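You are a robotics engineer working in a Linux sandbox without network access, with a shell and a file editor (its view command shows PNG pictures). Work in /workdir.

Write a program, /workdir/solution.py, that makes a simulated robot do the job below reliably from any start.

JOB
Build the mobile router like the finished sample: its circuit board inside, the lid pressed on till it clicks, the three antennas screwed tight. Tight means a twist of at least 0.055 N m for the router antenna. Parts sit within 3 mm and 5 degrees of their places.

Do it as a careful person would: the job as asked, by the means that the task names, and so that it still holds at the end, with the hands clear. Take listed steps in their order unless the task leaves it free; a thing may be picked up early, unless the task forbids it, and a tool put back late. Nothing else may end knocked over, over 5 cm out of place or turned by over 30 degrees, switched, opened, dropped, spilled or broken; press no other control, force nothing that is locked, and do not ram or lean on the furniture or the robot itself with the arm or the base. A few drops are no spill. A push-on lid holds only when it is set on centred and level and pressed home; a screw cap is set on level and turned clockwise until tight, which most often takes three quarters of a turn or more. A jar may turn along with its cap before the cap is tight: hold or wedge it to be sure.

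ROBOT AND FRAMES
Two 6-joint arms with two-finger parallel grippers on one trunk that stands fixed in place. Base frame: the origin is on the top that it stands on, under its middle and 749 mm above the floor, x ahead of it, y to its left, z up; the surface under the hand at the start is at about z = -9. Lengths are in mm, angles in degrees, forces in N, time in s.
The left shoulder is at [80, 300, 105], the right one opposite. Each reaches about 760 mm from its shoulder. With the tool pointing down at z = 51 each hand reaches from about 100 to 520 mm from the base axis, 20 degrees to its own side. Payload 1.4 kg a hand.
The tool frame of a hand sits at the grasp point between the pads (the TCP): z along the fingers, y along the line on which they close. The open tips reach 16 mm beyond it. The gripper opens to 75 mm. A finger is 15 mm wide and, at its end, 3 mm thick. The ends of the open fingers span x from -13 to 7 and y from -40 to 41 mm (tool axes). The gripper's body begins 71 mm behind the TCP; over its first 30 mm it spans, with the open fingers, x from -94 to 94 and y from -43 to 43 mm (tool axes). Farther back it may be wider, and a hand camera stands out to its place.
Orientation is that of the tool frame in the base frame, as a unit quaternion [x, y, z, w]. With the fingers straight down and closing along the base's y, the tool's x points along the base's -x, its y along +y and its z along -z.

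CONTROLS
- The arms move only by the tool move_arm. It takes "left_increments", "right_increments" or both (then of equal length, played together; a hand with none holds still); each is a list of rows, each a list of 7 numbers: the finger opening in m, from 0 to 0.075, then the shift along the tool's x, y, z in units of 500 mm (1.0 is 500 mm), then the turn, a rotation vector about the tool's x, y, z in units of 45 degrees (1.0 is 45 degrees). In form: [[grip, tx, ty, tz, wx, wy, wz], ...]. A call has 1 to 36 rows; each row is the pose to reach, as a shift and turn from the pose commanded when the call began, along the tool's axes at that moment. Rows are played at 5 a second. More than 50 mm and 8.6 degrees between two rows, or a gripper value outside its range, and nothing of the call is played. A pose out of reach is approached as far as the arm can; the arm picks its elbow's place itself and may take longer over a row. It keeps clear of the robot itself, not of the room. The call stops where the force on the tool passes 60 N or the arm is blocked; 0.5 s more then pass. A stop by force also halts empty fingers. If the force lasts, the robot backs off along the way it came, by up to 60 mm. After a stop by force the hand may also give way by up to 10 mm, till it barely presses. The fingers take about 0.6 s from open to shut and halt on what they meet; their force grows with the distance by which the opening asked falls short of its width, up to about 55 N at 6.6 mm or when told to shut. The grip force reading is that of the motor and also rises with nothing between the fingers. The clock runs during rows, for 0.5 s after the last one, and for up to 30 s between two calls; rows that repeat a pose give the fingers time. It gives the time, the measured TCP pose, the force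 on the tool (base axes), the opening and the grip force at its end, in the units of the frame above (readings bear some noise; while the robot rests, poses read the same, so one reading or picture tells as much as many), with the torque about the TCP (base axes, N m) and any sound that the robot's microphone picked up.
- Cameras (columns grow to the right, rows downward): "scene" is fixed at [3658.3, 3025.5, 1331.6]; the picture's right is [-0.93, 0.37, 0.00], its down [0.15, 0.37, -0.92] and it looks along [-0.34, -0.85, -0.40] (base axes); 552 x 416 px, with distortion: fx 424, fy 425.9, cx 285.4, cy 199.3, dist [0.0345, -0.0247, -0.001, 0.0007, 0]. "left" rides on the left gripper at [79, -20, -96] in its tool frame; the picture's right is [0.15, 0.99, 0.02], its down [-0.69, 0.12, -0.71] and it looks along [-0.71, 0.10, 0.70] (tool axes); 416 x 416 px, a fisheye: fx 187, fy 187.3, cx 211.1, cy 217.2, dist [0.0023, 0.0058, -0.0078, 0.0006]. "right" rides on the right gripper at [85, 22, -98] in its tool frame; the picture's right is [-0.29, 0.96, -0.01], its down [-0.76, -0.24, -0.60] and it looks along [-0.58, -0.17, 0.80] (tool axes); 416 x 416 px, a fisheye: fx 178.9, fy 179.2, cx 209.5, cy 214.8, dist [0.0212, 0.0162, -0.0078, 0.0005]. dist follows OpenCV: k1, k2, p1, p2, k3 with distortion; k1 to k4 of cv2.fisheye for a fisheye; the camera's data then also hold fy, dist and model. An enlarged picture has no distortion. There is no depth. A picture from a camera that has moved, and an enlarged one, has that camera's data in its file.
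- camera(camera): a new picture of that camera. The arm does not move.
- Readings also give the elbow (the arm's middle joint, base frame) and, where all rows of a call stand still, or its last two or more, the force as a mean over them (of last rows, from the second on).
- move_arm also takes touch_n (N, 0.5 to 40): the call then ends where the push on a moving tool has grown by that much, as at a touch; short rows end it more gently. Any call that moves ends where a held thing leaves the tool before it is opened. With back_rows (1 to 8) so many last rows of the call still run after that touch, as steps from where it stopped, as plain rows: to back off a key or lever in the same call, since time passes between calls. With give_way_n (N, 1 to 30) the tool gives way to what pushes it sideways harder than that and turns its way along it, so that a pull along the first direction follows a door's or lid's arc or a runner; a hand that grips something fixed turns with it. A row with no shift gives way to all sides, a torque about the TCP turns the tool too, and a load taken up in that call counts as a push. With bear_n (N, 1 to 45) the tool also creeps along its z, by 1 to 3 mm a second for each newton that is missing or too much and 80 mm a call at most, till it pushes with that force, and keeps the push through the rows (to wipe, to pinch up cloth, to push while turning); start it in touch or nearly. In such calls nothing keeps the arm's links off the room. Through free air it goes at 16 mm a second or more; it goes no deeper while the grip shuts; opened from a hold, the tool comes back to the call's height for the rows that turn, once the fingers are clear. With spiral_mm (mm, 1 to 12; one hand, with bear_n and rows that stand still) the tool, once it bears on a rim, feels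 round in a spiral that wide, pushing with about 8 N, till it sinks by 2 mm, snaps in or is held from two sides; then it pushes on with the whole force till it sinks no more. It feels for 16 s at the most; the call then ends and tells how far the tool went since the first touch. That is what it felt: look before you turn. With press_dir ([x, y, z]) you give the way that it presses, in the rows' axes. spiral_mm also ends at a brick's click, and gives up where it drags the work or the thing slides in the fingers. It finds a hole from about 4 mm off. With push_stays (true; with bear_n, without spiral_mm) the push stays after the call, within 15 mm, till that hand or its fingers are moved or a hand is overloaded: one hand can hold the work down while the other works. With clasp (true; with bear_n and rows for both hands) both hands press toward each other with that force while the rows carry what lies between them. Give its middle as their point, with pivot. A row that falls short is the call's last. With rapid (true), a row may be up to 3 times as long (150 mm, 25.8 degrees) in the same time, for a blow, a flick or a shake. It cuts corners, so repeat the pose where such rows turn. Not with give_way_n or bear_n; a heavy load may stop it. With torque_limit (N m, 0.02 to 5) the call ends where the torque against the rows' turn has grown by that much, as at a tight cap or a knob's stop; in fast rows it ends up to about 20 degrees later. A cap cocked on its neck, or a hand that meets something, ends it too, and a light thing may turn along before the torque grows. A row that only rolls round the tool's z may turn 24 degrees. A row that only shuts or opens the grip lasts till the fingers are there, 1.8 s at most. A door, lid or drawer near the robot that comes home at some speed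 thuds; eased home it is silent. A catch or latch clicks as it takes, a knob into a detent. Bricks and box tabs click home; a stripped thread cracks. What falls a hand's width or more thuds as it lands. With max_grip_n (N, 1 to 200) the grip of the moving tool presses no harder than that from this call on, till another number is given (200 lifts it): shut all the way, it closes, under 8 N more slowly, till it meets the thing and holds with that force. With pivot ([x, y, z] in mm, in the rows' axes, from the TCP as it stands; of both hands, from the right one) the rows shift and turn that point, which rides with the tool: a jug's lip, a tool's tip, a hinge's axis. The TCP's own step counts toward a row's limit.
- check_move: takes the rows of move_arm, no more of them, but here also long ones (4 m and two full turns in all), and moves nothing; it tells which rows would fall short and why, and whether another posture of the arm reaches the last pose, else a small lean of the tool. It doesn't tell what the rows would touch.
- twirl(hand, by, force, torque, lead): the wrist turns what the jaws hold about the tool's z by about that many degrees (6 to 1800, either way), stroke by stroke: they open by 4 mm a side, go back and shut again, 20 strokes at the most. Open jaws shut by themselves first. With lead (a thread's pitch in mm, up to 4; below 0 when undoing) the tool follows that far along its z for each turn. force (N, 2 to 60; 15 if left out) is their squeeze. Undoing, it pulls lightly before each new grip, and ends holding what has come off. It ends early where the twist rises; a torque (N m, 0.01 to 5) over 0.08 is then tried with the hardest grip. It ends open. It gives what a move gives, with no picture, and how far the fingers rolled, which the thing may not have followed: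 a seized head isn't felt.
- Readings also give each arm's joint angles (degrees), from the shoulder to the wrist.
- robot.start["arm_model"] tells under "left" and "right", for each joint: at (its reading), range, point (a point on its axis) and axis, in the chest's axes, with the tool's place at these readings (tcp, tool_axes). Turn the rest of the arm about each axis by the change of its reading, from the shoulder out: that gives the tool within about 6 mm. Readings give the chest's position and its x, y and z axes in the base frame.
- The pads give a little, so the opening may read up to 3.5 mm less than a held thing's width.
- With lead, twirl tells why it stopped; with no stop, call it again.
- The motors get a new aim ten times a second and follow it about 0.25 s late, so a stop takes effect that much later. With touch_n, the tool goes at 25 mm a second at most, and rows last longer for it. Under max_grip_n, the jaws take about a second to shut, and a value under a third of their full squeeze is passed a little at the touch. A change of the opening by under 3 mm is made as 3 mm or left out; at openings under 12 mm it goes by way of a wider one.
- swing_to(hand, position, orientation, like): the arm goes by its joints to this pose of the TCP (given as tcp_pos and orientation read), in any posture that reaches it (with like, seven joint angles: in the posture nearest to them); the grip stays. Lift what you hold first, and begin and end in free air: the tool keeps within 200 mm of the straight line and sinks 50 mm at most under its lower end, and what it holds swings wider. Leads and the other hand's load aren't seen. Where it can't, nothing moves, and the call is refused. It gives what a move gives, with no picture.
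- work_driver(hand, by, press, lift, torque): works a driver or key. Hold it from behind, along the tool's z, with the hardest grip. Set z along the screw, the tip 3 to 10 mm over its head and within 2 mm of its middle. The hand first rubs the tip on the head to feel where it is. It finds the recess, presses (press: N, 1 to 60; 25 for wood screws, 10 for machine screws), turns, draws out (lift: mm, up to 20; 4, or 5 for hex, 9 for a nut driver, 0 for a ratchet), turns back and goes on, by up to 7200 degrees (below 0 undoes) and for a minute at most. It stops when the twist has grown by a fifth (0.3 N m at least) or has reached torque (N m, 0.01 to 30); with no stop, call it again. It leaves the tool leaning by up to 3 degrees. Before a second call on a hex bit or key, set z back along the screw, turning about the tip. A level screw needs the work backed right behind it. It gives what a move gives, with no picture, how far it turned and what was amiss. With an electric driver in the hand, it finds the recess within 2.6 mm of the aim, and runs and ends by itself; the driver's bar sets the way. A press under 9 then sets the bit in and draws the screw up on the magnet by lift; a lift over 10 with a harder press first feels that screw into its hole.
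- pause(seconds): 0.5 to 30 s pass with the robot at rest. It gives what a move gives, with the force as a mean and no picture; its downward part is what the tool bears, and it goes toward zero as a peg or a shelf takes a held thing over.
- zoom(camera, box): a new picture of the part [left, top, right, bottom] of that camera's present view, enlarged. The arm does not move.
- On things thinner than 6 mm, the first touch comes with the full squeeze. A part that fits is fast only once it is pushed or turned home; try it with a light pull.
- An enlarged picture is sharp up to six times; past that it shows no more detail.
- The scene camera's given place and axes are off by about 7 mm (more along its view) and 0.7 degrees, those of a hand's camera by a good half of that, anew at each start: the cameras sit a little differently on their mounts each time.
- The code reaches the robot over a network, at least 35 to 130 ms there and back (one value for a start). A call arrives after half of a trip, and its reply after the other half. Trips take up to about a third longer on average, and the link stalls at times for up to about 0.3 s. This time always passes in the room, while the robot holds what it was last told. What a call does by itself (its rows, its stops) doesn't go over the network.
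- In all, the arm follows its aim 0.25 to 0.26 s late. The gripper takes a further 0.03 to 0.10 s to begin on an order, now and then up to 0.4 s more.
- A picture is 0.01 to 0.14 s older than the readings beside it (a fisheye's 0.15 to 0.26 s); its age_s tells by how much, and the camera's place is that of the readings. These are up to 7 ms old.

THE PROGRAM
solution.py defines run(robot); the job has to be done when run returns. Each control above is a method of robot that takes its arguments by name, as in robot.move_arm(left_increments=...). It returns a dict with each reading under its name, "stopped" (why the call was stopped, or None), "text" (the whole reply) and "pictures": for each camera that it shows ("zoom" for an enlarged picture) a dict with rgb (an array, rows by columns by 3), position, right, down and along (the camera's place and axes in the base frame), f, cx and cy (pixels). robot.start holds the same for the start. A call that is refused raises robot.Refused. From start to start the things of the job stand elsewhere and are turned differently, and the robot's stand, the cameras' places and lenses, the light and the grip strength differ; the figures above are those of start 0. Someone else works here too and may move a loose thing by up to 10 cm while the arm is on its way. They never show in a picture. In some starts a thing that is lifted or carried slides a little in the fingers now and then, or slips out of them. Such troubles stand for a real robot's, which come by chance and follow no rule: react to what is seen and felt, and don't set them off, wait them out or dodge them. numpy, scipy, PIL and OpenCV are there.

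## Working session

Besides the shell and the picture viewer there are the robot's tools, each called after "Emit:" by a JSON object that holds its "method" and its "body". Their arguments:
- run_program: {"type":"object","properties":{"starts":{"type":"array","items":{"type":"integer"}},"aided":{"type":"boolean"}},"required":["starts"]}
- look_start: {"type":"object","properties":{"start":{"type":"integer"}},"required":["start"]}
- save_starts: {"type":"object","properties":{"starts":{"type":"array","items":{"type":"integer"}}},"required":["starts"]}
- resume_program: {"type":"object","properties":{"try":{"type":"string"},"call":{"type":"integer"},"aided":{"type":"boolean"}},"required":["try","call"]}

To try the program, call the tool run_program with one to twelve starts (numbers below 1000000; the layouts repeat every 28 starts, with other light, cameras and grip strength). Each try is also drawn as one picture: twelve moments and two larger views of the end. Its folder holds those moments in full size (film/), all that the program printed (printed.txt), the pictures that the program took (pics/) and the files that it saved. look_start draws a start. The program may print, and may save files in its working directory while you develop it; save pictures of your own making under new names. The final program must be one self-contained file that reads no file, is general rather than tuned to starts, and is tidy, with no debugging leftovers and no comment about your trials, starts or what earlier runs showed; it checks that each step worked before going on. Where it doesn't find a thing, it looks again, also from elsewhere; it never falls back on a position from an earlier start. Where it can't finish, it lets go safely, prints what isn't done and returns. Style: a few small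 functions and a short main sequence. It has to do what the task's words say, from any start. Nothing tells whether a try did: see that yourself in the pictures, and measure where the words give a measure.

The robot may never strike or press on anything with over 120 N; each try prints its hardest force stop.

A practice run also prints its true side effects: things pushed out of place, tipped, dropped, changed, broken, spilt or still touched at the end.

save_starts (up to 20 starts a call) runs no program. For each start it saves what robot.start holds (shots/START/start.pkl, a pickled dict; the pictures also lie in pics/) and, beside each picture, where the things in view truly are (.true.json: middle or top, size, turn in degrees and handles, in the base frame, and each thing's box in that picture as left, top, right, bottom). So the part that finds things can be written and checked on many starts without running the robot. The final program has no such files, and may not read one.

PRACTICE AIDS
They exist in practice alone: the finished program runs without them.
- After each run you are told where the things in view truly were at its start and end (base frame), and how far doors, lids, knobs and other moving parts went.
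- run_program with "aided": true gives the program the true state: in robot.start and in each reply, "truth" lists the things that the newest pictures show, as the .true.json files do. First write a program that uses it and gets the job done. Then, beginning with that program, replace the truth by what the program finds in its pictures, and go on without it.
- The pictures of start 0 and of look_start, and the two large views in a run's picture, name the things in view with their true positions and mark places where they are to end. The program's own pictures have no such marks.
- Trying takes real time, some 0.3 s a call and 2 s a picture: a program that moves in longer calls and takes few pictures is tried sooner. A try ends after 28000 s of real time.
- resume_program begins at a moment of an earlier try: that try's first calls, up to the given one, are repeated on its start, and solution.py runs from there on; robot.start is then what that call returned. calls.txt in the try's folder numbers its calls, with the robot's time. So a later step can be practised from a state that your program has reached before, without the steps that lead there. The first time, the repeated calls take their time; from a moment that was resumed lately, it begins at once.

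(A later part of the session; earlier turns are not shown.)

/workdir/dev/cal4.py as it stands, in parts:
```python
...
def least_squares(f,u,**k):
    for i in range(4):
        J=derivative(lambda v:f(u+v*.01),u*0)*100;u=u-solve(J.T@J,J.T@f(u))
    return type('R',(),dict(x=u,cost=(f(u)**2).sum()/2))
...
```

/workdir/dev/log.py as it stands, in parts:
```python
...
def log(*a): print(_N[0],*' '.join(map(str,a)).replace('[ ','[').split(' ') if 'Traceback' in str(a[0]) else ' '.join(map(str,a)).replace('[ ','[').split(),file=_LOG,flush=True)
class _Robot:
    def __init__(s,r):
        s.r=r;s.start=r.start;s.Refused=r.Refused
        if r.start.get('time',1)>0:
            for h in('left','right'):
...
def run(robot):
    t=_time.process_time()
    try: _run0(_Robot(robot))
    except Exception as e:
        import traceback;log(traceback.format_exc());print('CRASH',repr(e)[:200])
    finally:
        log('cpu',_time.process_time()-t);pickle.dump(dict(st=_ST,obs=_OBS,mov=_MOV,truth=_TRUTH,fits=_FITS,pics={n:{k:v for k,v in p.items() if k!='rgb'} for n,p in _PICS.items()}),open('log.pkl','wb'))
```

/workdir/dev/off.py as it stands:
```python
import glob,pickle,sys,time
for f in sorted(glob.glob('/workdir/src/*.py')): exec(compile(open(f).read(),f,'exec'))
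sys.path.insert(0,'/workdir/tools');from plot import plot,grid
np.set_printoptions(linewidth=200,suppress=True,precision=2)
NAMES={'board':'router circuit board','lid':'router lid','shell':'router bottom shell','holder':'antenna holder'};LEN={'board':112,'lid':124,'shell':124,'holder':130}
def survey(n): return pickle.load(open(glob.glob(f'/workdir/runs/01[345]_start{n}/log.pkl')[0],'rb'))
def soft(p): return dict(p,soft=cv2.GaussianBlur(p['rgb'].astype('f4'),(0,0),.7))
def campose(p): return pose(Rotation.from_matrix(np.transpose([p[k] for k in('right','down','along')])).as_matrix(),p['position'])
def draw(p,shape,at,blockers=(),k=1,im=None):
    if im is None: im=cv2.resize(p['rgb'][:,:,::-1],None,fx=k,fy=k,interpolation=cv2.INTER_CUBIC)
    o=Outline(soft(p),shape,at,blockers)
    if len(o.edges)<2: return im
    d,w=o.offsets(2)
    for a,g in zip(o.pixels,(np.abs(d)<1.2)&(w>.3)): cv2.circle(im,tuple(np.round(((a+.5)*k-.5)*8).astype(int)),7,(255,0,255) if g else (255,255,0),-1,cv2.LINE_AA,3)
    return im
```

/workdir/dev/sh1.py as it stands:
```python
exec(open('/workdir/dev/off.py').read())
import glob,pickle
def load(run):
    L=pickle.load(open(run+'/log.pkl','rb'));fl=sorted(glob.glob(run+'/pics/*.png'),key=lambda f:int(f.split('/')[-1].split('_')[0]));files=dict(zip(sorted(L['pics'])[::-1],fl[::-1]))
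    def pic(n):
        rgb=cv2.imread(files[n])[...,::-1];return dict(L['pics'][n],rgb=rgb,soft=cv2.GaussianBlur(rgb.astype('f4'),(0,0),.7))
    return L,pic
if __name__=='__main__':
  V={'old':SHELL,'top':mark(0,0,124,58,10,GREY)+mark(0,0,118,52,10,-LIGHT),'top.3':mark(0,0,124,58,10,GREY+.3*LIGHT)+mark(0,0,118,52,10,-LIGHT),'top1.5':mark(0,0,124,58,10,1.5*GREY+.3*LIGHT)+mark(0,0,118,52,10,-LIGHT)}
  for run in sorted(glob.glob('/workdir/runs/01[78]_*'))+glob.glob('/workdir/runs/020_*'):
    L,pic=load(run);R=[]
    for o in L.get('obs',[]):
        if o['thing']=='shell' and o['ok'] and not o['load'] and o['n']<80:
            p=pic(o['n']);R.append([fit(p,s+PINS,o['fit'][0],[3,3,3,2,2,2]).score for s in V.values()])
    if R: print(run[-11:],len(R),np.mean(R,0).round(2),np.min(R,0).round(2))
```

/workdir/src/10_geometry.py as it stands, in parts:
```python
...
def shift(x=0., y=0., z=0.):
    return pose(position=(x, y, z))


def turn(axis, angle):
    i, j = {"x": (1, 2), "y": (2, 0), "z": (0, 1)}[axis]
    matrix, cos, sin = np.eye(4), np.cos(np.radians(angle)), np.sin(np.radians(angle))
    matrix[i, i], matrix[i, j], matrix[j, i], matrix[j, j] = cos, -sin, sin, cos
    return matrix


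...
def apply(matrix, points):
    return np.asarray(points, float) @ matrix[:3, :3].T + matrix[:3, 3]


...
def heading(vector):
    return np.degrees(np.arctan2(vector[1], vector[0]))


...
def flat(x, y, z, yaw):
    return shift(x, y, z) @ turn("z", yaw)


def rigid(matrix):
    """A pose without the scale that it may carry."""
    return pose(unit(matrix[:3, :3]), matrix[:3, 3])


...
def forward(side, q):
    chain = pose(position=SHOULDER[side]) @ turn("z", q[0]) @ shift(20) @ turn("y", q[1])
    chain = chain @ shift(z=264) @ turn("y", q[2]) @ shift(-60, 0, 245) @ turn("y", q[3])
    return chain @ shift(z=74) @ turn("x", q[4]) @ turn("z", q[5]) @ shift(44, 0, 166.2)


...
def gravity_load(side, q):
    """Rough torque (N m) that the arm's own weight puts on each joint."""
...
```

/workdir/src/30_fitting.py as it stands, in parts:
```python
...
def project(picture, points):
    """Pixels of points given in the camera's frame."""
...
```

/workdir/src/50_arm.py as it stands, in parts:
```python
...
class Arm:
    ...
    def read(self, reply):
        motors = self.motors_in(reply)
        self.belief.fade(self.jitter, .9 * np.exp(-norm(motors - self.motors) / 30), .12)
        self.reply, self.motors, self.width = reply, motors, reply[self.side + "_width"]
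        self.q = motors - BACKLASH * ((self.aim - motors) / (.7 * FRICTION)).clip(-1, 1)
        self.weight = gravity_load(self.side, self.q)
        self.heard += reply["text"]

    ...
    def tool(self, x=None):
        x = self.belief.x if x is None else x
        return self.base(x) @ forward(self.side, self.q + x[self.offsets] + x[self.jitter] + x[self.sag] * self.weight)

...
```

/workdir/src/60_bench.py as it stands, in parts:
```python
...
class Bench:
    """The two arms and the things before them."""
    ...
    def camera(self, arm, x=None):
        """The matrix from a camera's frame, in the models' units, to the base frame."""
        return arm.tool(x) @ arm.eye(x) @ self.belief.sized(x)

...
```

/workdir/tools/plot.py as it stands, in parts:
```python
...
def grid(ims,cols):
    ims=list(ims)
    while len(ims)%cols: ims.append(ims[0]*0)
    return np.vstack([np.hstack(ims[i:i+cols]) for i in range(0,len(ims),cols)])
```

```bash
cd /workdir && for s in 3 12 11 0 7; do echo == $s; grep -E "move_arm|swing_to|scale" runs/031_start$s/log.txt | head -4 | cut -c1-420; done; python3 - <<'E'
exec(open('/workdir/dev/off.py').read())
for s,ns in ((3,(0,3)),(12,(25,37)),(11,(44,65)),(0,(125,135)),(7,(112,120))):
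    L=pickle.load(open(f'runs/031_start{s}/log.pkl','rb'));print('==',s)
    for m in L['mov']:
        if ns[0]<=m['n']<=ns[1]: print(m['n'],m['side'],m['q0'].round(),m['q'].round(),forward(m['side'],m['q'])[:3,3].round())
E
head -c 900 runs/031_start3/calls.txt; ls runs/031_start3/film
```

```text
== 3
1 move_arm 1.6 ['the left forearm leant on something, up to 46 N', 'hardest press of base, trunk or arm so far: 44 N', 'stops so far: 1', 'stopped in row 5 (left hand): the arm was blocked; the commanded pose is now the measured one']
2 swing_to 2.4 ['the left forearm leant on something, up to 5 N', 'hardest press of base, trunk or arm so far: 44 N', 'stops so far: 1']
== 12
35 move_arm 47.3 ['stops so far: 1, the hardest at 68 N', 'stopped in row 15 (right hand): the force on the tool passed its limit at 68 N (the readings are from after the stop); the commanded pose is now the measured one']
36 swing_to 48.2 ['stops so far: 1, the hardest at 68 N']
== 11
47 sample [441 178 -96] board [320 -165 -100] lid [147 -2 83] holder [245 147 -133] shell [317 -9 -169] scale [0.98 -2.58]
56 move_arm 69.9 ['the right forearm leant on something, up to 77 N', 'hardest press of base, trunk or arm so far: 77 N', 'stops so far: 1', 'stopped in row 13 (right hand): the arm was blocked (forearm on something outside); the commanded pose is now the measured one']
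57 swing_to 70.7 ['the right forearm leant on something, up to 30 N', 'hardest press of base, trunk or arm so far: 77 N', 'stops so far: 1']
58 move_arm 71.6 ['hardest press of base, trunk or arm so far: 77 N', 'stops so far: 1']
== 0
49 sample [395 202 -90] board [265 -18 51] lid [407 -293 -87] holder [196 168 58] shell [100 -150 12] scale [1.01 -5.35]
130 move_arm 124.1 ["left hand out of reach, approached as far as the arm can: row 7 (row 7: the arm would meet the robot's body; short by 6.0 mm and 1.0 degrees)"]
146 sample [396 202 -90] board [210 -119 103] lid [408 -294 -87] holder [196 168 57] shell [ 99 -150 12] scale [1.01 -5.24]
162 move_arm 166.2 ['left hand out of reach, approached as far as the arm can: row 7 (row 7: the arm would meet the other arm; short by 6.0 mm and 5.0 degrees)']
== 7
48 sample [381 249 -84] board [363 -255 -39] lid [104 -123 -163] holder [258 103 135] shell [326 -27 -178] scale [1. -4.06]
118 move_arm 153.2 ["left hand out of reach, approached as far as the arm can: row 3 (row 3: the arm would meet the robot's body; short by 8.0 mm and 0.0 degrees)"]
121 move_arm 158.3 ['left hand out of reach, approached as far as the arm can: row 12 (row 12: the arm would meet the other arm; short by 9.0 mm and 1.0 degrees)']
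124 move_arm 161.9 ['left hand out of reach, approached as far as the arm can: row 9 (row 9: the arm would meet the other arm; short by 11.0 mm and 2.0 degrees)']
== 3
== 12
26 left [-62.  -8.  90.  84.   0.  25.] [-65. -26. 110.  84.   0.   0.] [123. 165. 183.]
30 left [-65. -26. 110.  84.   0.   0.] [-15. -25. 111.  84.  -1.   0.] [204. 262. 179.]
32 left [-15. -25. 111.  84.  -1.   0.] [ 26. -25. 118.  84.   0.   1.] [172. 353. 149.]
33 right [ -4. -26. 118.  84.  -0.   0.] [ 0.  0. 72. 84. -0. -0.] [ 352. -300.  264.]
34 right [ 0.  0. 72. 84. -0. -0.] [ 20. -11.  88.  75.  21.  13.] [ 328. -255.  252.]
== 11
44 right [ 65. -25. 110.  84.  -0.  -0.] [ 15. -25. 111.  84.   1.   1.] [ 203. -264.  178.]
47 right [ 15. -25. 111.  84.   1.   1.] [-25. -26. 118.  84.   0.  -1.] [ 173. -353.  151.]
48 right [-25. -26. 118.  84.   0.  -1.] [ 18.  35.  83.  83. -13.  22.] [ 322. -158.   57.]
51 left [ 26. -26. 118.  84.   0.   0.] [ 26. -26. 118.  84.   0.   0.] [172. 353. 150.]
52 left [ 26. -26. 118.  84.   0.   0.] [ 25. -24. 110.  85.   0.   1.] [193. 362. 178.]
55 right [ 18.  35.  83.  83. -13.  22.] [ 18.  35.  83.  83. -13.  22.] [ 322. -158.   57.]
58 left [ 25. -24. 110.  85.   0.   1.] [ 25. -24. 110.  85.   0.   1.] [193. 362. 178.]
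59 left [ 25. -24. 110.  85.   0.   1.] [ 25. -24. 110.  85.   0.   1.] [193. 362. 178.]
62 right [ 18.  34.  63.  88. -12.  23.] [ 18.  34.  63.  88. -12.  23.] [ 383. -140.  126.]
65 left [ 25. -24. 110.  85.   0.   1.] [ 25. -24. 110.  85.   0.   1.] [192. 362. 178.]
== 0
125 left [-83.  41.  58.  61.   3.  -5.] [-83.  41.  58.  61.   3.  -5.] [ 103. -183.   87.]
127 left [-83.  41.  58.  61.   3.  -5.] [-83.  41.  58.  61.   3.  -5.] [ 103. -183.   87.]
129 left [-83.  41.  58.  61.   3.  -5.] [-83.  41.  58.  61.   3.  -5.] [ 103. -183.   87.]
132 left [-83.  41.  58.  61.   3.  -5.] [-83.  52.  21.  86.   3.  -5.] [ 106. -187.  154.]
== 7
112 left [ 25. -26. 118.  84.  -0.  -0.] [-88.  37.  70.  73.   2.  76.] [ 116. -120.   65.]
114 left [-88.  37.  70.  73.   2.  76.] [-88.  37.  74.  68.   1.  76.] [ 118. -121.   43.]
116 left [-88.  37.  74.  68.   1.  76.] [-88.  38.  74.  68.   1.  76.] [ 119. -120.   41.]
120 left [-87.  38.  76.  65.   1.  76.] [-87.  38.  76.  65.   1.  76.] [ 120. -122.   29.]
1 1.6 s move_arm
2 2.4 s swing_to
00_0s.png
01_0s.png
02_0s.png
03_0s.png
04_0s.png
05_0s.png
06_2s.png
07_2s.png
08_2s.png
09_2s.png
10_2s.png
11_2s.png
```

```bash
cd /workdir && python3 - <<'E'
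exec(open('/workdir/dev/off.py').read())
ims=[]
for s in (3,11,12):
    d=pickle.load(open(f'shots/{s}/start.pkl','rb'));p=d['pictures']['scene'];C=campose(p);u=project(dict(p,model=None),apply(inv(C),[[300,0,200]]))[0];w=int(p['f']*650/norm(C[:3,3]-[300,0,200]))
    print(s,C[:3,3],u,w,d['left_tcp_pos'],d['left_joint angles'])
    im=cv2.getRectSubPix(p['rgb'][...,::-1].copy(),(2*w,2*w),tuple(u));ims+=[cv2.resize(im,(416,416),interpolation=cv2.INTER_CUBIC)]+[d['pictures'][k]['rgb'][...,::-1] for k in('left','right')]
cv2.imwrite('v/t.jpg',grid(ims,3))
E
```

```text
3 [1957.6 2722.4 1002.9] [475.69 207.43] 47 [389.2, 225.6, 115.5] [11.6, 24.1, 0.0, 77.4, 78.4, 90.8, 11.6]
11 [3902.8 2849.8  982.8] [473.32 169.19] 55 [397.3, 293.9, 117.1] [0.6, 24.7, 0.0, 76.2, 79.3, 89.4, 0.9]
12 [4444.8 -478.1 1300.7] [457.83 145.62] 49 [397.5, 294.2, 121.2] [0.5, 24.8, 0.0, 75.1, 80.3, 89.3, 0.8]
```

View /workdir/v/t.jpg

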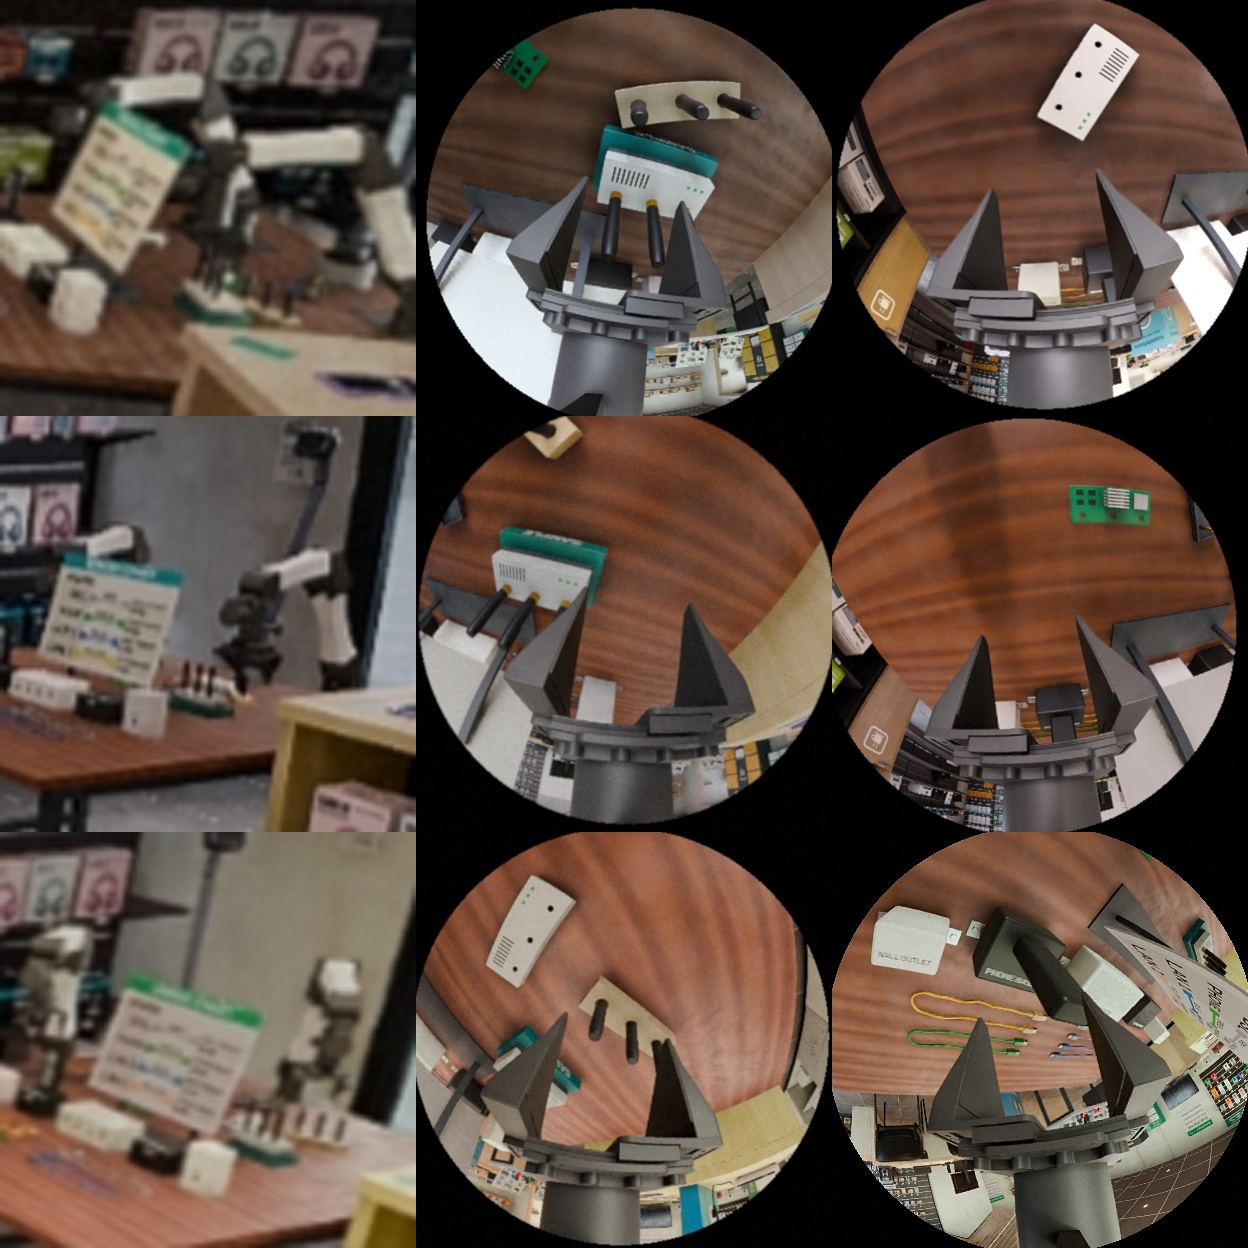

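```bash
cd /workdir && cat dev/mos.py; python3 - <<'E'
exec(open('/workdir/dev/off.py').read())
for n in range(28):
    d=survey(n);s=d['start'];C=s['pictures']['scene']['position']
    print(n,np.round(s['left_tcp_pos']).astype(int),np.round(s['right_tcp_pos']).astype(int),sum(e['kind']=='view' for e in d['log']),end=' | ' if n%2==0 else '\n')
print([(e['side'],e['q'].round().astype(int).tolist()) for e in survey(12)['log'] if e['kind']=='view'])
print(survey(12)['truth'].keys(), survey(12)['start']['text'][-300:])
E
```

```text
exec(open('dev/off.py').read())
X,Y=np.meshgrid(np.arange(660,-20,-3.),np.arange(480,-480,-3.),indexing='ij');ims=[]
for n in range(28):
    d=survey(n);best=np.full(X.shape,-9.);im=np.zeros((*X.shape,3),'u1')
    for e in d['log']:
        if e['kind']!='view':continue
        p=e['pic'];C=campose(p);P=apply(inv(C),np.stack([X,Y,X*0+5],-1));u=project(p,P)
        q=1/norm(P,axis=-1)*in_frame(p,u)*np.where((u[...,1]>165)&(abs(u[...,0]-208)<130),.3,1)*np.where(u[...,1]>280,.3,1)*np.where(u[...,1]<70,.5,1)
        m=q>best;im[m]=sample(p['rgb'],u)[m][:,::-1];best[m]=q[m]
    for x in range(0,700,100):
        for y in range(-400,500,100): cv2.circle(im,((480-y)//3,(660-x)//3),1,(0,255,255),-1)
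    cv2.putText(im,str(n),(3,220),0,.6,(255,255,255),2);ims.append(im)
cv2.imwrite('v/t.jpg',grid(ims,5))
0 [397 297 121] [ 398 -294  124] 10 | 1 [306 294 127] [ 398 -294  125] 10
2 [397 294 118] [ 398 -295  125] 10 | 3 [389 226 116] [ 398 -294  124] 10
4 [305 294 127] [ 398 -294  124] 10 | 5 [305 294 112] [ 398 -294  123] 10
6 [397 295 118] [ 398 -294  125] 10 | 7 [305 295 129] [ 398 -294  124] 10
8 [397 294 123] [ 395 -295  128] 10 | 9 [396 294 117] [ 398 -294  125] 10
10 [400 298 138] [ 398 -294  124] 10 | 11 [397 294 117] [ 398 -294  125] 10
12 [398 294 121] [ 385 -353  193] 10 | 13 [395 294 119] [ 398 -294  125] 10
14 [397 294 117] [ 397 -295  124] 10 | 15 [306 294 142] [ 399 -294  125] 10
16 [398 294 111] [ 398 -294  125] 10 | 17 [398 294 118] [ 397 -295  125] 10
18 [305 294 121] [ 397 -295  125] 10 | 19 [420 278 150] [ 396 -294  126] 10
20 [398 294 117] [ 398 -294  124] 10 | 21 [387 221 117] [ 397 -294  124] 10
22 [305 294 138] [ 397 -294  124] 10 | 23 [305 294 138] [ 398 -293  125] 10
24 [398 293 119] [ 306 -295  127] 10 | 25 [397 294 117] [ 398 -294  125] 10
26 [397 294 117] [ 397 -294  124] 10 | 27 [397 293 117] [ 398 -294  124] 10
[('left', [0, -8, 90, 85, 0, 0]), ('left', [-38, -8, 90, 85, 0, -1]), ('left', [-62, -7, 90, 85, 0, 25]), ('left', [-65, -26, 110, 85, 0, 0]), ('left', [-15, -25, 110, 85, 0, 1]), ('right', [0, -8, 90, 85, 0, 0]), ('right', [38, -9, 90, 85, -1, -1]), ('right', [62, -8, 91, 85, 0, -25]), ('right', [65, -26, 110, 85, 0, 0]), ('right', [15, -24, 110, 85, 1, 0])]
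dict_keys(['router bottom shell', 'router circuit board', 'router lid', 'antenna holder']) orce: [-1.2, 0.4, 0.7]
right_ft_torque: [0.03, 0.04, -0.01]
right_width: 75.0
right_finger_force: 0.0
right_joint angles: [-14.9, 16.6, 0.0, 69.6, 85.5, 75.3, -13.0]
right_elbow: [152.0, -325.1, 357.9]
chest position: [-0.0, 0.2, 105.1]
chest axes: [[1.0, 0.0, 0.0], [0.0, 1.0, 0.0], [0.0, 0.0, 1.0]]
```

```bash
cd /workdir && sed -e 's/np.arange(660,-20,-3.)/np.arange(750,-20,-3.)/; s/(660-x)/(750-x)/; s/X\*0+5/X*0-3/; s/(3,220)/(3,250)/' dev/mos.py > /tmp/m.py && python3 /tmp/m.py
```

```text
(no output)
```

View /workdir/v/t.jpg

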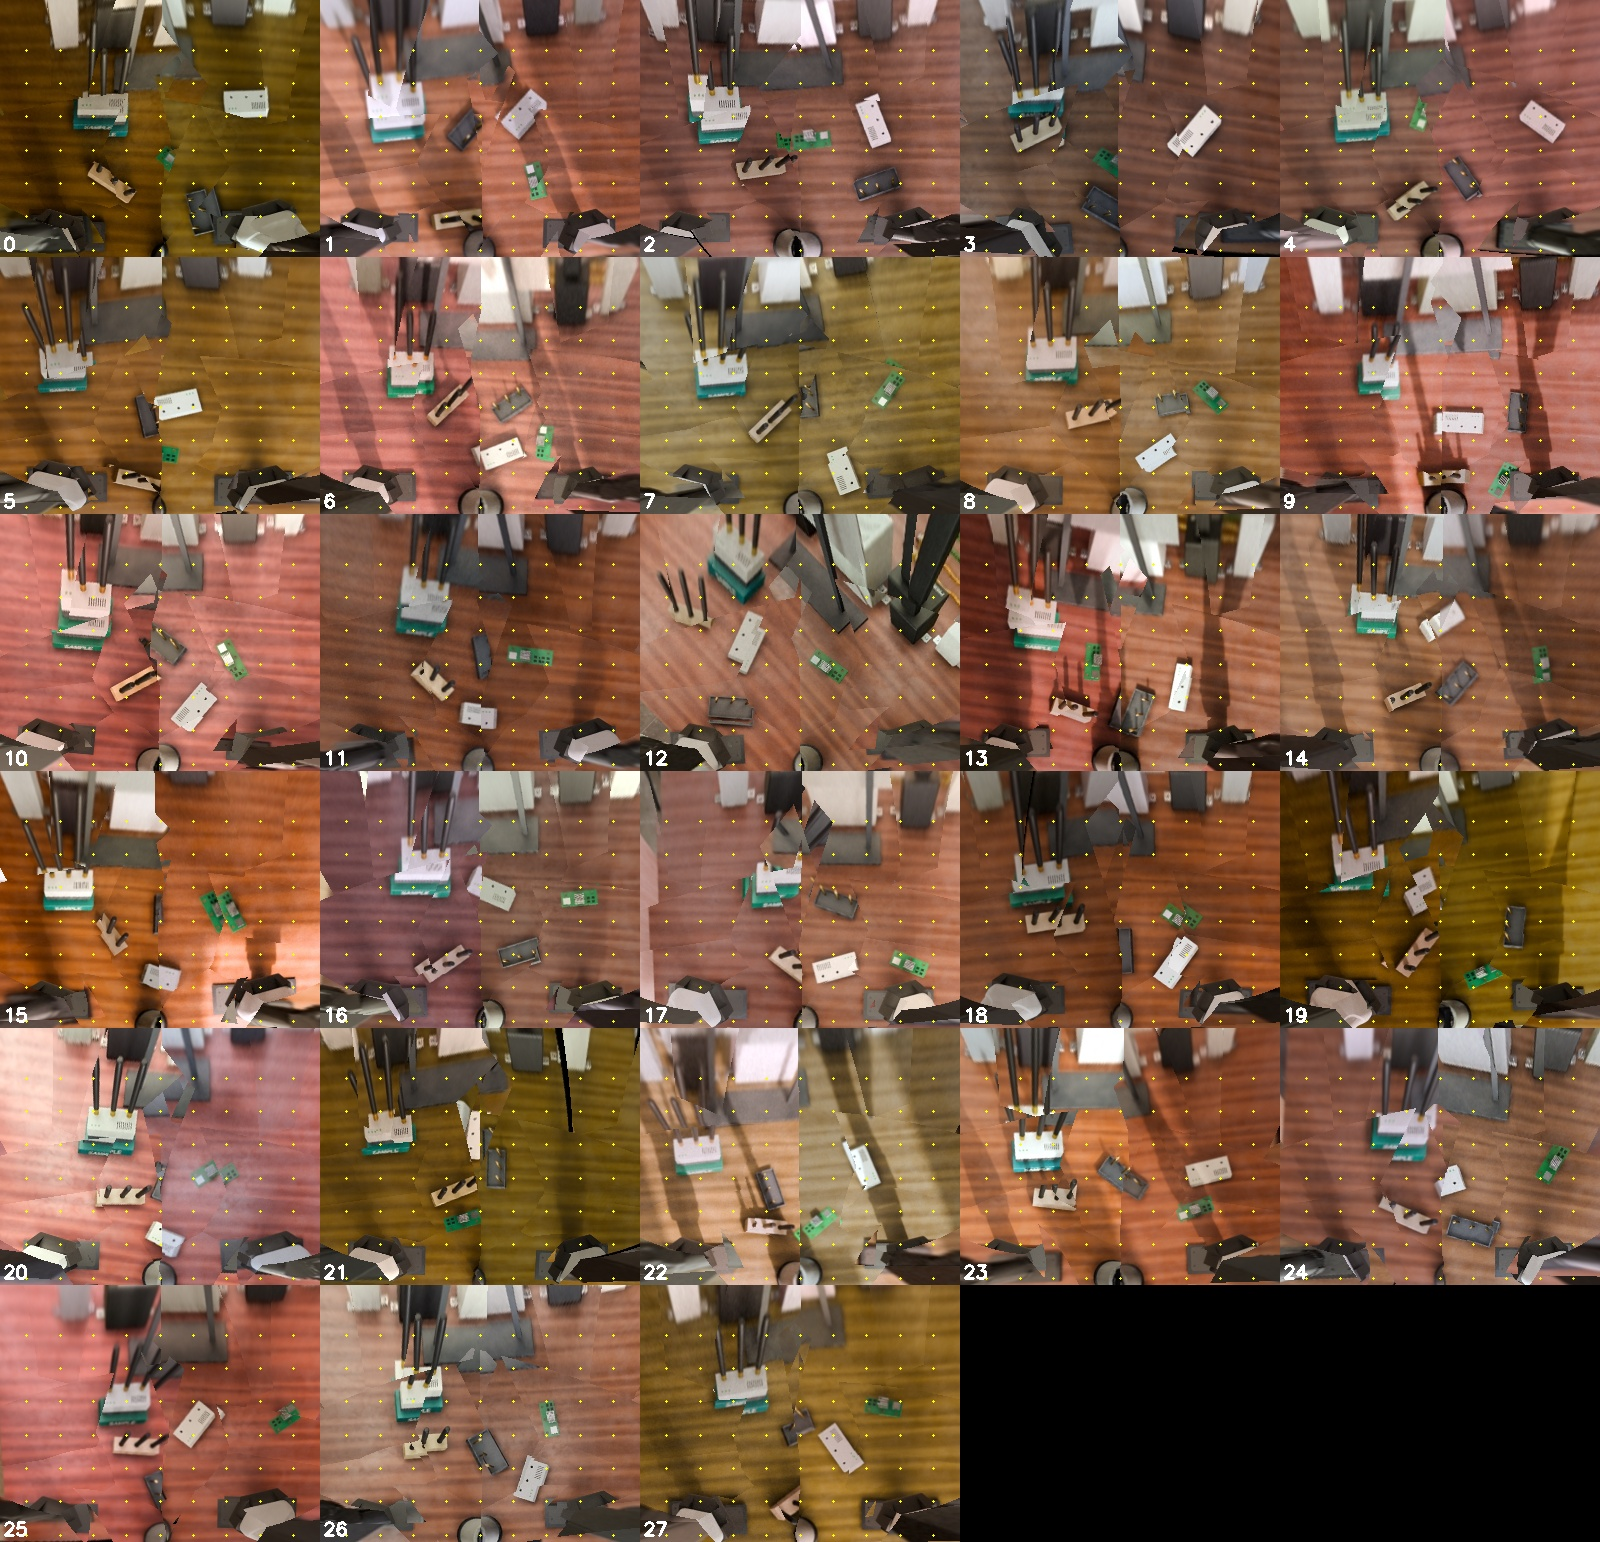

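```bash
cd /workdir && cat > dev/ob.py <<'E'
exec(open('/workdir/dev/sh1.py').read().split("if __name__")[0])
class FakeRobot:
    class Refused(Exception): pass
    def __init__(s,start): s.start=start
def bench_of(run,k=-1):
    n=int(run.split('start')[-1]);b=Bench(FakeRobot(survey(n%28)['start']));st=pickle.load(open(f'/workdir/runs/{run}/log.pkl','rb'))['st'][k]
    m=len(st[2]);b.belief.x[:m]=st[2];b.belief.covariance[:m,:m]=st[3];return b
def views_of(run):
    b=bench_of(run,0);out=[]
    for a in b.arms: b.belief.x[a.jitter]=0
    d=survey(int(run.split('start')[-1]))
    es=[dict(kind='view',side=a.side,q=a.q,pic=d['start']['pictures'][a.side]) for a in b.arms]
    for e in d['log']+es:
        if e['kind']=='view':
            a=b.arms[e['side']=='right'];a.q=e['q'];a.weight=gravity_load(a.side,a.q);out.append((soft(e['pic']),rigid(b.camera(a)),a.tool(),a.side,a.q))
    return b,out
E
python3 - <<'E'
exec(open('/workdir/dev/ob.py').read())
b,V=views_of('031_start7')
cv2.imwrite('v/t.jpg',grid([cv2.resize(V[i][0]['rgb'][...,::-1],None,fx=1.25,fy=1.25,interpolation=cv2.INTER_CUBIC) for i in(0,1,2,5,6,7)],3))
E
```

```text
(no output)
```

View /workdir/v/t.jpg

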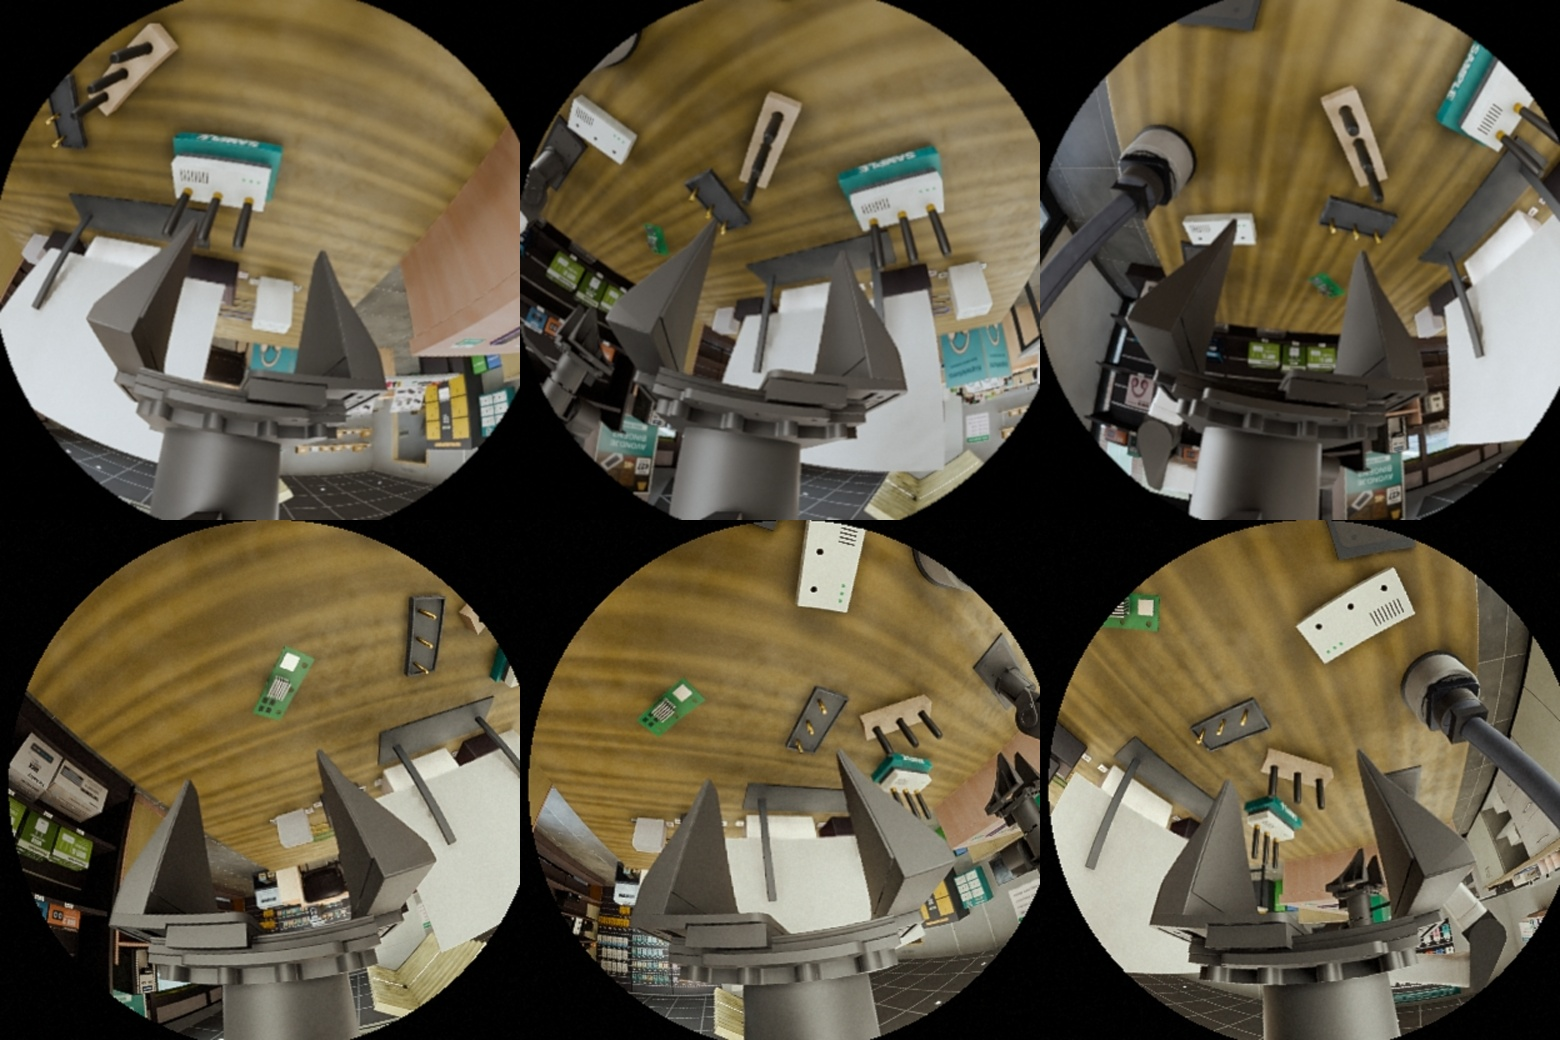

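```bash
cd /workdir && python3 - <<'E'
exec(open('/workdir/dev/ob.py').read())
from scipy.optimize import least_squares
b,V=views_of('031_start7')
O={'plate nr':{0:(70,195),1:(227,266),2:(382,260),5:(379,215),6:(227,264),7:(92,217)},'plate nl':{1:(368,235),5:(492,177)},'plate fr':{5:(378,245),7:(68,239)},
'post b':{0:(92,215),1:(250,283),2:(410,253),5:(396,227),6:(242,279),7:(95,238)},'post t':{0:(36,307),1:(237,372),2:(438,356),5:(450,322),6:(252,380),7:(50,346)},
'bot r':{0:(48,248),2:(407,303)},'bot l':{1:(408,290),2:(482,211),0:(224,283)},'top r':{2:(417,445),5:(441,428)},'top l':{1:(423,470)}}
for k,o in O.items():
    f=lambda P:np.concatenate([project(V[i][0],apply(inv(V[i][1]),P))-(np.array(u)+.5)/1.25+.5 for i,u in o.items()]+([[(P[2]-350)*.1]] if len(o)==1 else []))
    r=least_squares(f,[500,50,100]);print(k,r.x.round(),abs(r.fun).max().round(1))
print(b.belief.x[:2])
E
```

```text
plate nr [519. -89.  -4.] 1.7
plate nl [486. 229.  -0.] 1.2
plate fr [587. -92.  24.] 1.8
post b [566. -45.   1.] 4.6
post t [561. -45. 227.] 0.9
bot r [533. -65. 117.] 1.1
bot l [ 2760731.    -6343. -1525872.] 31.7
top r [ 561. -128.  379.] 2.2
top l [390. 260. 350.] 0.0
[ 1.   -4.06]
```

```bash
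cd /workdir && cat > /tmp/s.py <<'E'
exec(open('/workdir/dev/ob.py').read())
from scipy.optimize import least_squares
b,V=views_of('031_start7')
def model(p):
    x,y,yaw,L,W,px,py,h,cx,cz,Wb,Hb,t=p;T=flat(x,y,-4,yaw);B=T@shift(cx,0,cz)@turn('y',-t)
    P={'nr':apply(T,(-W/2,-L/2,2)),'nl':apply(T,(-W/2,L/2,2)),'fr':apply(T,(W/2,-L/2,5)),'fl':apply(T,(W/2,L/2,5)),'pb':apply(T,(px,-py,5)),'pt':apply(T,(px,-py,h)),'qb':apply(T,(px,py,5)),'qt':apply(T,(px,py,h)),
       'br':apply(B,(0,-Wb/2,-Hb/2)),'bl':apply(B,(0,Wb/2,-Hb/2)),'tr':apply(B,(0,-Wb/2,Hb/2)),'tl':apply(B,(0,Wb/2,Hb/2))}
    return P
O=[('nr',{0:(70,195),1:(227,266),2:(382,260),5:(379,215),6:(227,264),7:(92,217)}),('nl',{1:(368,235),5:(492,177)}),('fr',{5:(378,245),7:(68,239)}),
('pb',{0:(92,215),1:(250,283),2:(410,253),5:(396,227),6:(242,279),7:(95,238)}),('pt',{0:(36,307),1:(237,372),2:(438,356),5:(450,322),6:(252,380),7:(50,346)}),('qb',{5:(479,197)}),
('br',{0:(48,248),2:(407,303),1:(222,315)}),('bl',{1:(408,290),2:(482,211),0:(224,283)}),('tr',{2:(417,445)}),('tl',{1:(423,470)})]
E=[('bl','tl',0,(212,375)),('br','tr',0,(2,303)),('tr','tl',0,(100,442)),('tr','tl',0,(160,460)),('bl','tl',1,(420,350)),('tr','tl',1,(300,465)),('br','tr',1,(205,372)),('tr','tl',2,(470,440)),('tr','tl',5,(500,398)),('tr','tl',7,(150,453)),('br','bl',6,(280,318))]
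pr=lambda i,P:project(V[i][0],apply(inv(V[i][1]),P));px=lambda u:(np.array(u)+.5)/1.25-.5
def f(p):
    P=model(p);r=[pr(i,P[k])-px(u) for k,o in O for i,u in o.items()]
    r+=[[norm(pr(i,np.linspace(P[a],P[c],2000))-px(u),axis=1).min()] for a,c,i,u in E];return np.concatenate(r)
r=least_squares(f,[550,70,5,320,100,0,115,230,0,230,350,330,30],loss='soft_l1',diff_step=1e-3);print(r.x.round(1));print(r.fun.round())
E
python3 /tmp/s.py
```

```text
[556.4  76.    5.5 320.7 109.9  -6.3 121.1 231.    3.3 237.1 420.6 297.7   6.4]
[ -0.   1.   0.   1.  -2.  -0.   0.   0.   1.   1.   1.  -0.   0.  -2.   0.   1.   0.   3.   2.  -1.  -2.  -0.   2.  -5.  -3.   0.  -1.  -0.  -0.   1.   1.   1.  -1.   0.  -0.   0.   1.  -1.   0.
  -0.  -0.  -0.  -1.  -0.  -2.   1.   0.  -2.  -5.   3.   1.   1.  -1.  -1.  57. -37.   1.   1.  -1.  -2.   0.  -1.   6.   5.   0.   2.   2.   0.   2.   1.   2.   1.   1.]
```

```bash
cd /workdir && cat >> /tmp/s.py <<'E'
O=[o for o in O if o[0] not in('tr','br','bl')];E=[e for e in E if e[:2]!=('tr','tl') or e[2] in(0,1)]
r=least_squares(f,[550,70,5,320,100,0,115,230,0,230,400,330,40],loss='soft_l1',diff_step=1e-3);print(r.x.round(1));print(r.fun.round()[-14:])
ims=[]
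for i in(0,1,2,5,7,11):
    im=cv2.resize(V[i][0]['rgb'][...,::-1],None,fx=1.25,fy=1.25,interpolation=cv2.INTER_CUBIC);P=model(r.x)
    for a,c in(('nr','nl'),('nr','fr'),('fr','fl'),('fl','nl'),('pb','pt'),('qb','qt'),('br','bl'),('bl','tl'),('tl','tr'),('tr','br')):
        for u in pr(i,np.linspace(P[a],P[c],25)): cv2.circle(im,tuple(((u+.5)*1.25).astype(int)),1,(255,0,255),-1)
    ims.append(im[130:])
cv2.imwrite('v/t.jpg',grid(ims,3))
E
python3 /tmp/s.py | tail -2
```

```text
[556.3  75.9   5.6 320.6 110.1  -6.4 121.  231.   -0.7 253.3 428.5 287.8 -11.1]
[-1. -0. -2.  1.  1. -1.  4.  3.  1.  1.  1.  0.  1.  0.]
```

View /workdir/v/t.jpg

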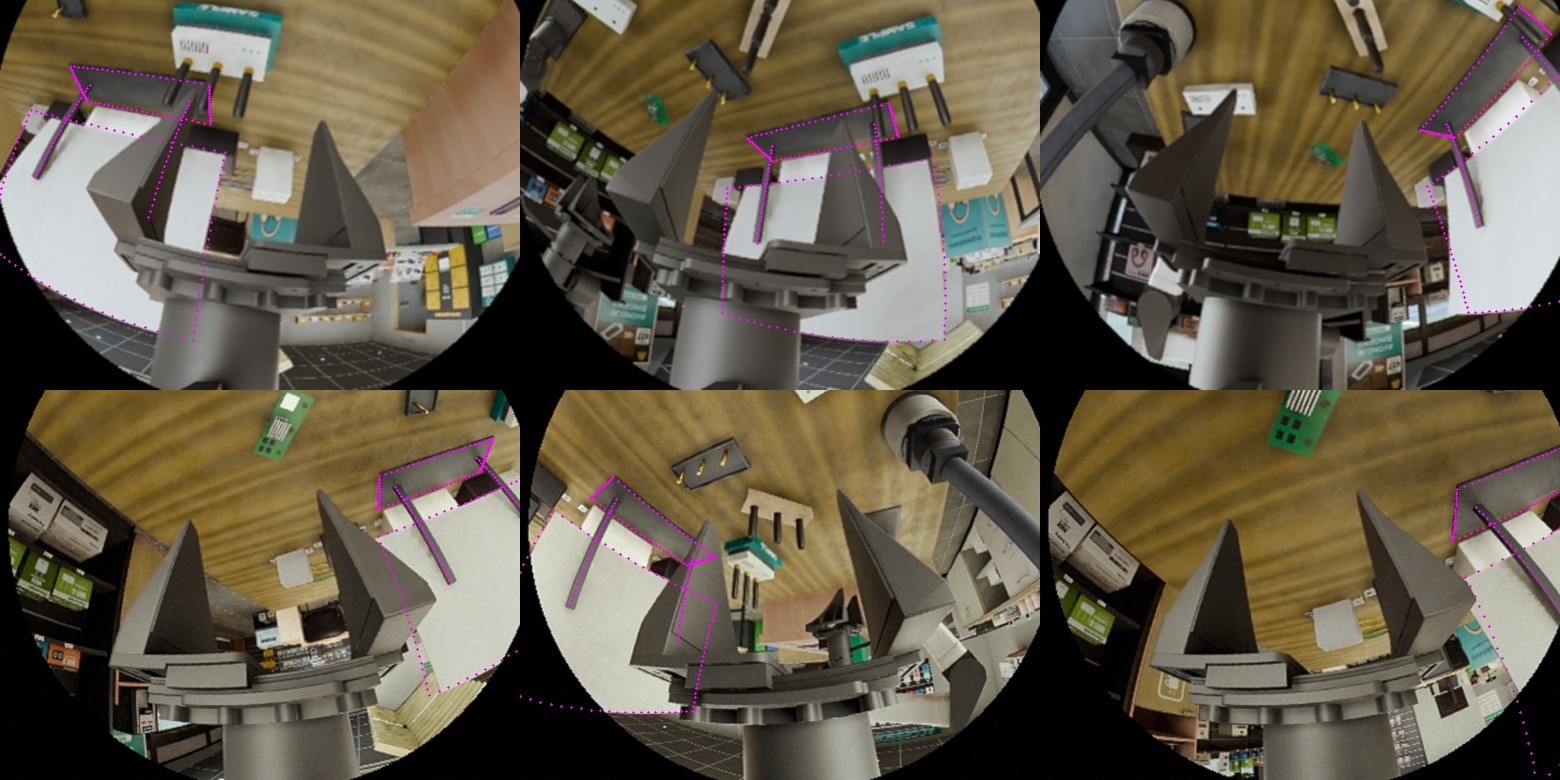

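```bash
cd /workdir && python3 - <<'E'
exec(open('/workdir/dev/off.py').read())
ims=[]
for s in range(28):
    d=survey(s)['start'];p=d['pictures']['scene'];C=campose(p);P=apply(inv(C),[500,50,200]);u=project(dict(p,model=None),P[None])[0];w=int(p['f']*380/P[2])
    im=cv2.resize(cv2.getRectSubPix(p['rgb'][...,::-1].copy(),(2*w,2*w),tuple(u)),(200,200),interpolation=cv2.INTER_CUBIC)
    cv2.putText(im,f'{s} az{heading(C[:3,3]-[550,50,0]):.0f}',(3,195),0,.5,(0,255,255),1);ims.append(im)
cv2.imwrite('v/t.jpg',grid(ims,7))
E
```

```text
(no output)
```

View /workdir/v/t.jpg

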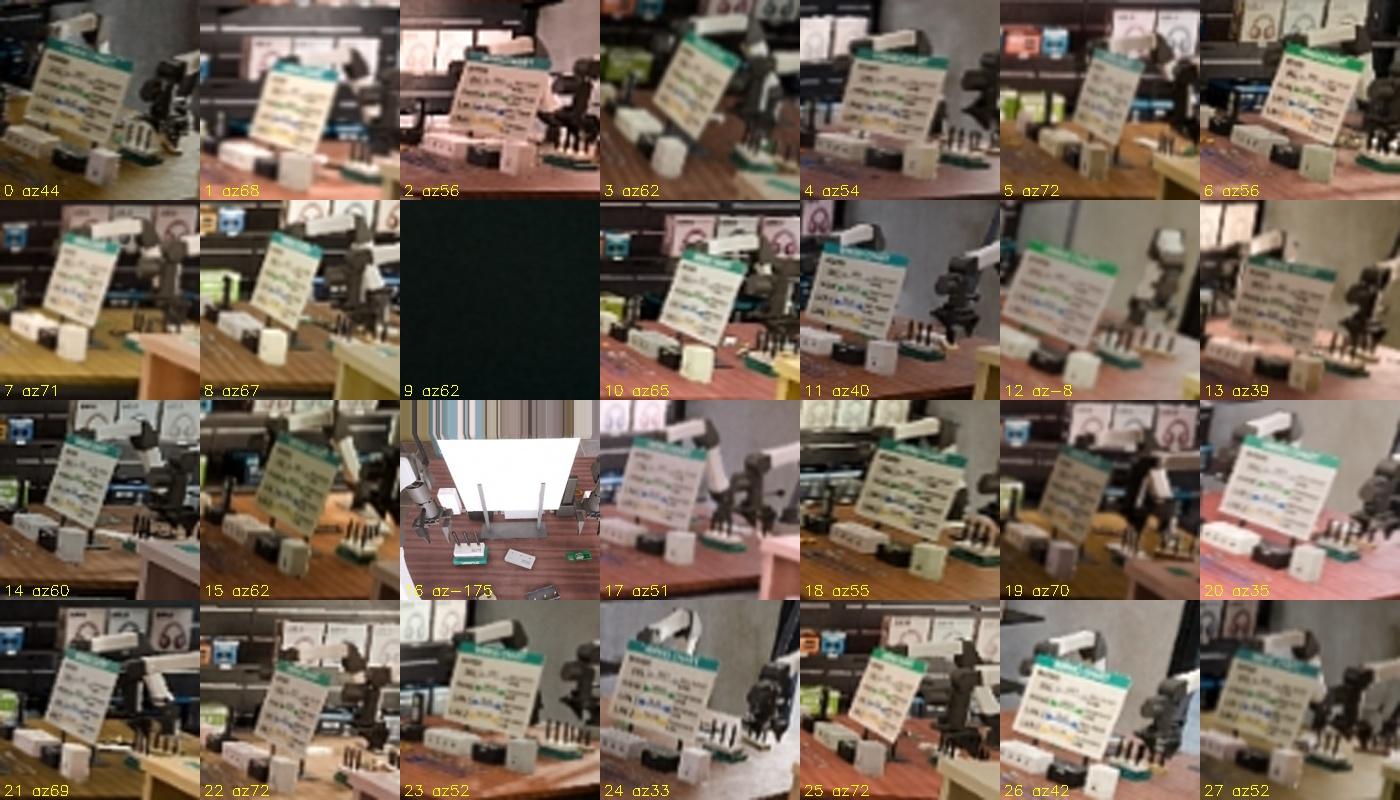

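```bash
cd /workdir && python3 - <<'E'
exec(open('/tmp/s.py').read().split("r=least_squares")[0])
def scene(s):
    d=survey(s)['start'];p=d['pictures']['scene'];C=campose(p);P=apply(inv(C),[500,50,200]);u=project(dict(p,model=None),P[None])[0];w=int(p['f']*380/P[2])
    K=np.array([[p['f'],0,p['cx']],[0,p['fy'],p['cy']],[0,0,1]])
    return lambda X:(cv2.projectPoints(apply(inv(C),X)[None],np.zeros(3),np.zeros(3),K,np.array(p['dist'],float))[0].ravel()-u)*100/w+100
s7,s16=scene(7),scene(16)
O=[o for o in O if o[0] not in('tr','br','bl','tl')]
def g(p):
    P=model(p[:13]);Q=model(np.r_[p[13:16],p[3:13]])
    r=[s7(P[k])+p[16:18]-u for k,u in dict(tr=(66,32),tl=(120,43),bl=(90,130),br=(42,105)).items()]
    r+=[s16(Q[k])-u for k,u in dict(tl=(40,38),tr=(180,38),bl=(63,111),br=(161,109),nl=(78,140),nr=(148,138),qt=(79,84),pt=(143,83)).items()]
    return np.r_[f(p[:13]),np.concatenate(r)]
r=least_squares(g,[550,70,5,320,100,1,115,230,5,230,420,300,20,520,-5,1,1,1],loss='soft_l1',diff_step=1e-3);print(r.x.round(1));print(r.fun.round()[-35:]);P=model(r.x[:13]);print({k:P[k].round() for k in('tl','tr','bl')})
for k,i in(('tl',1),('tr',2),('tr',5),('bl',0),('bl',1)): print(k,i,(pr(i,P[k])*1.25).round())
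E
```

```text
[558.   76.    4.7 321.9 111.9  -6.  121.1 231.2   4.8 231.3 434.2 306.5  12.2 555.4   5.6  -1.8  -2.3 -16.5]
[ 2.  2.  0.  1.  1.  0.  0.  1.  2.  1.  0. -0. -0. -0.  1.  1. -2. -0.  0. -6.  1.  2. -0.  3. -0. -1.  0.  2. -2. -1. -1. -0.  0.  0.  1.]
{'tl': array([512., 290., 377.]), 'tr': array([ 548., -143.,  377.]), 'bl': array([577., 295.,  78.])}
tl 1 [429. 467.]
tr 2 [407. 443.]
tr 5 [436. 433.]
bl 0 [229. 287.]
bl 1 [410. 290.]
```

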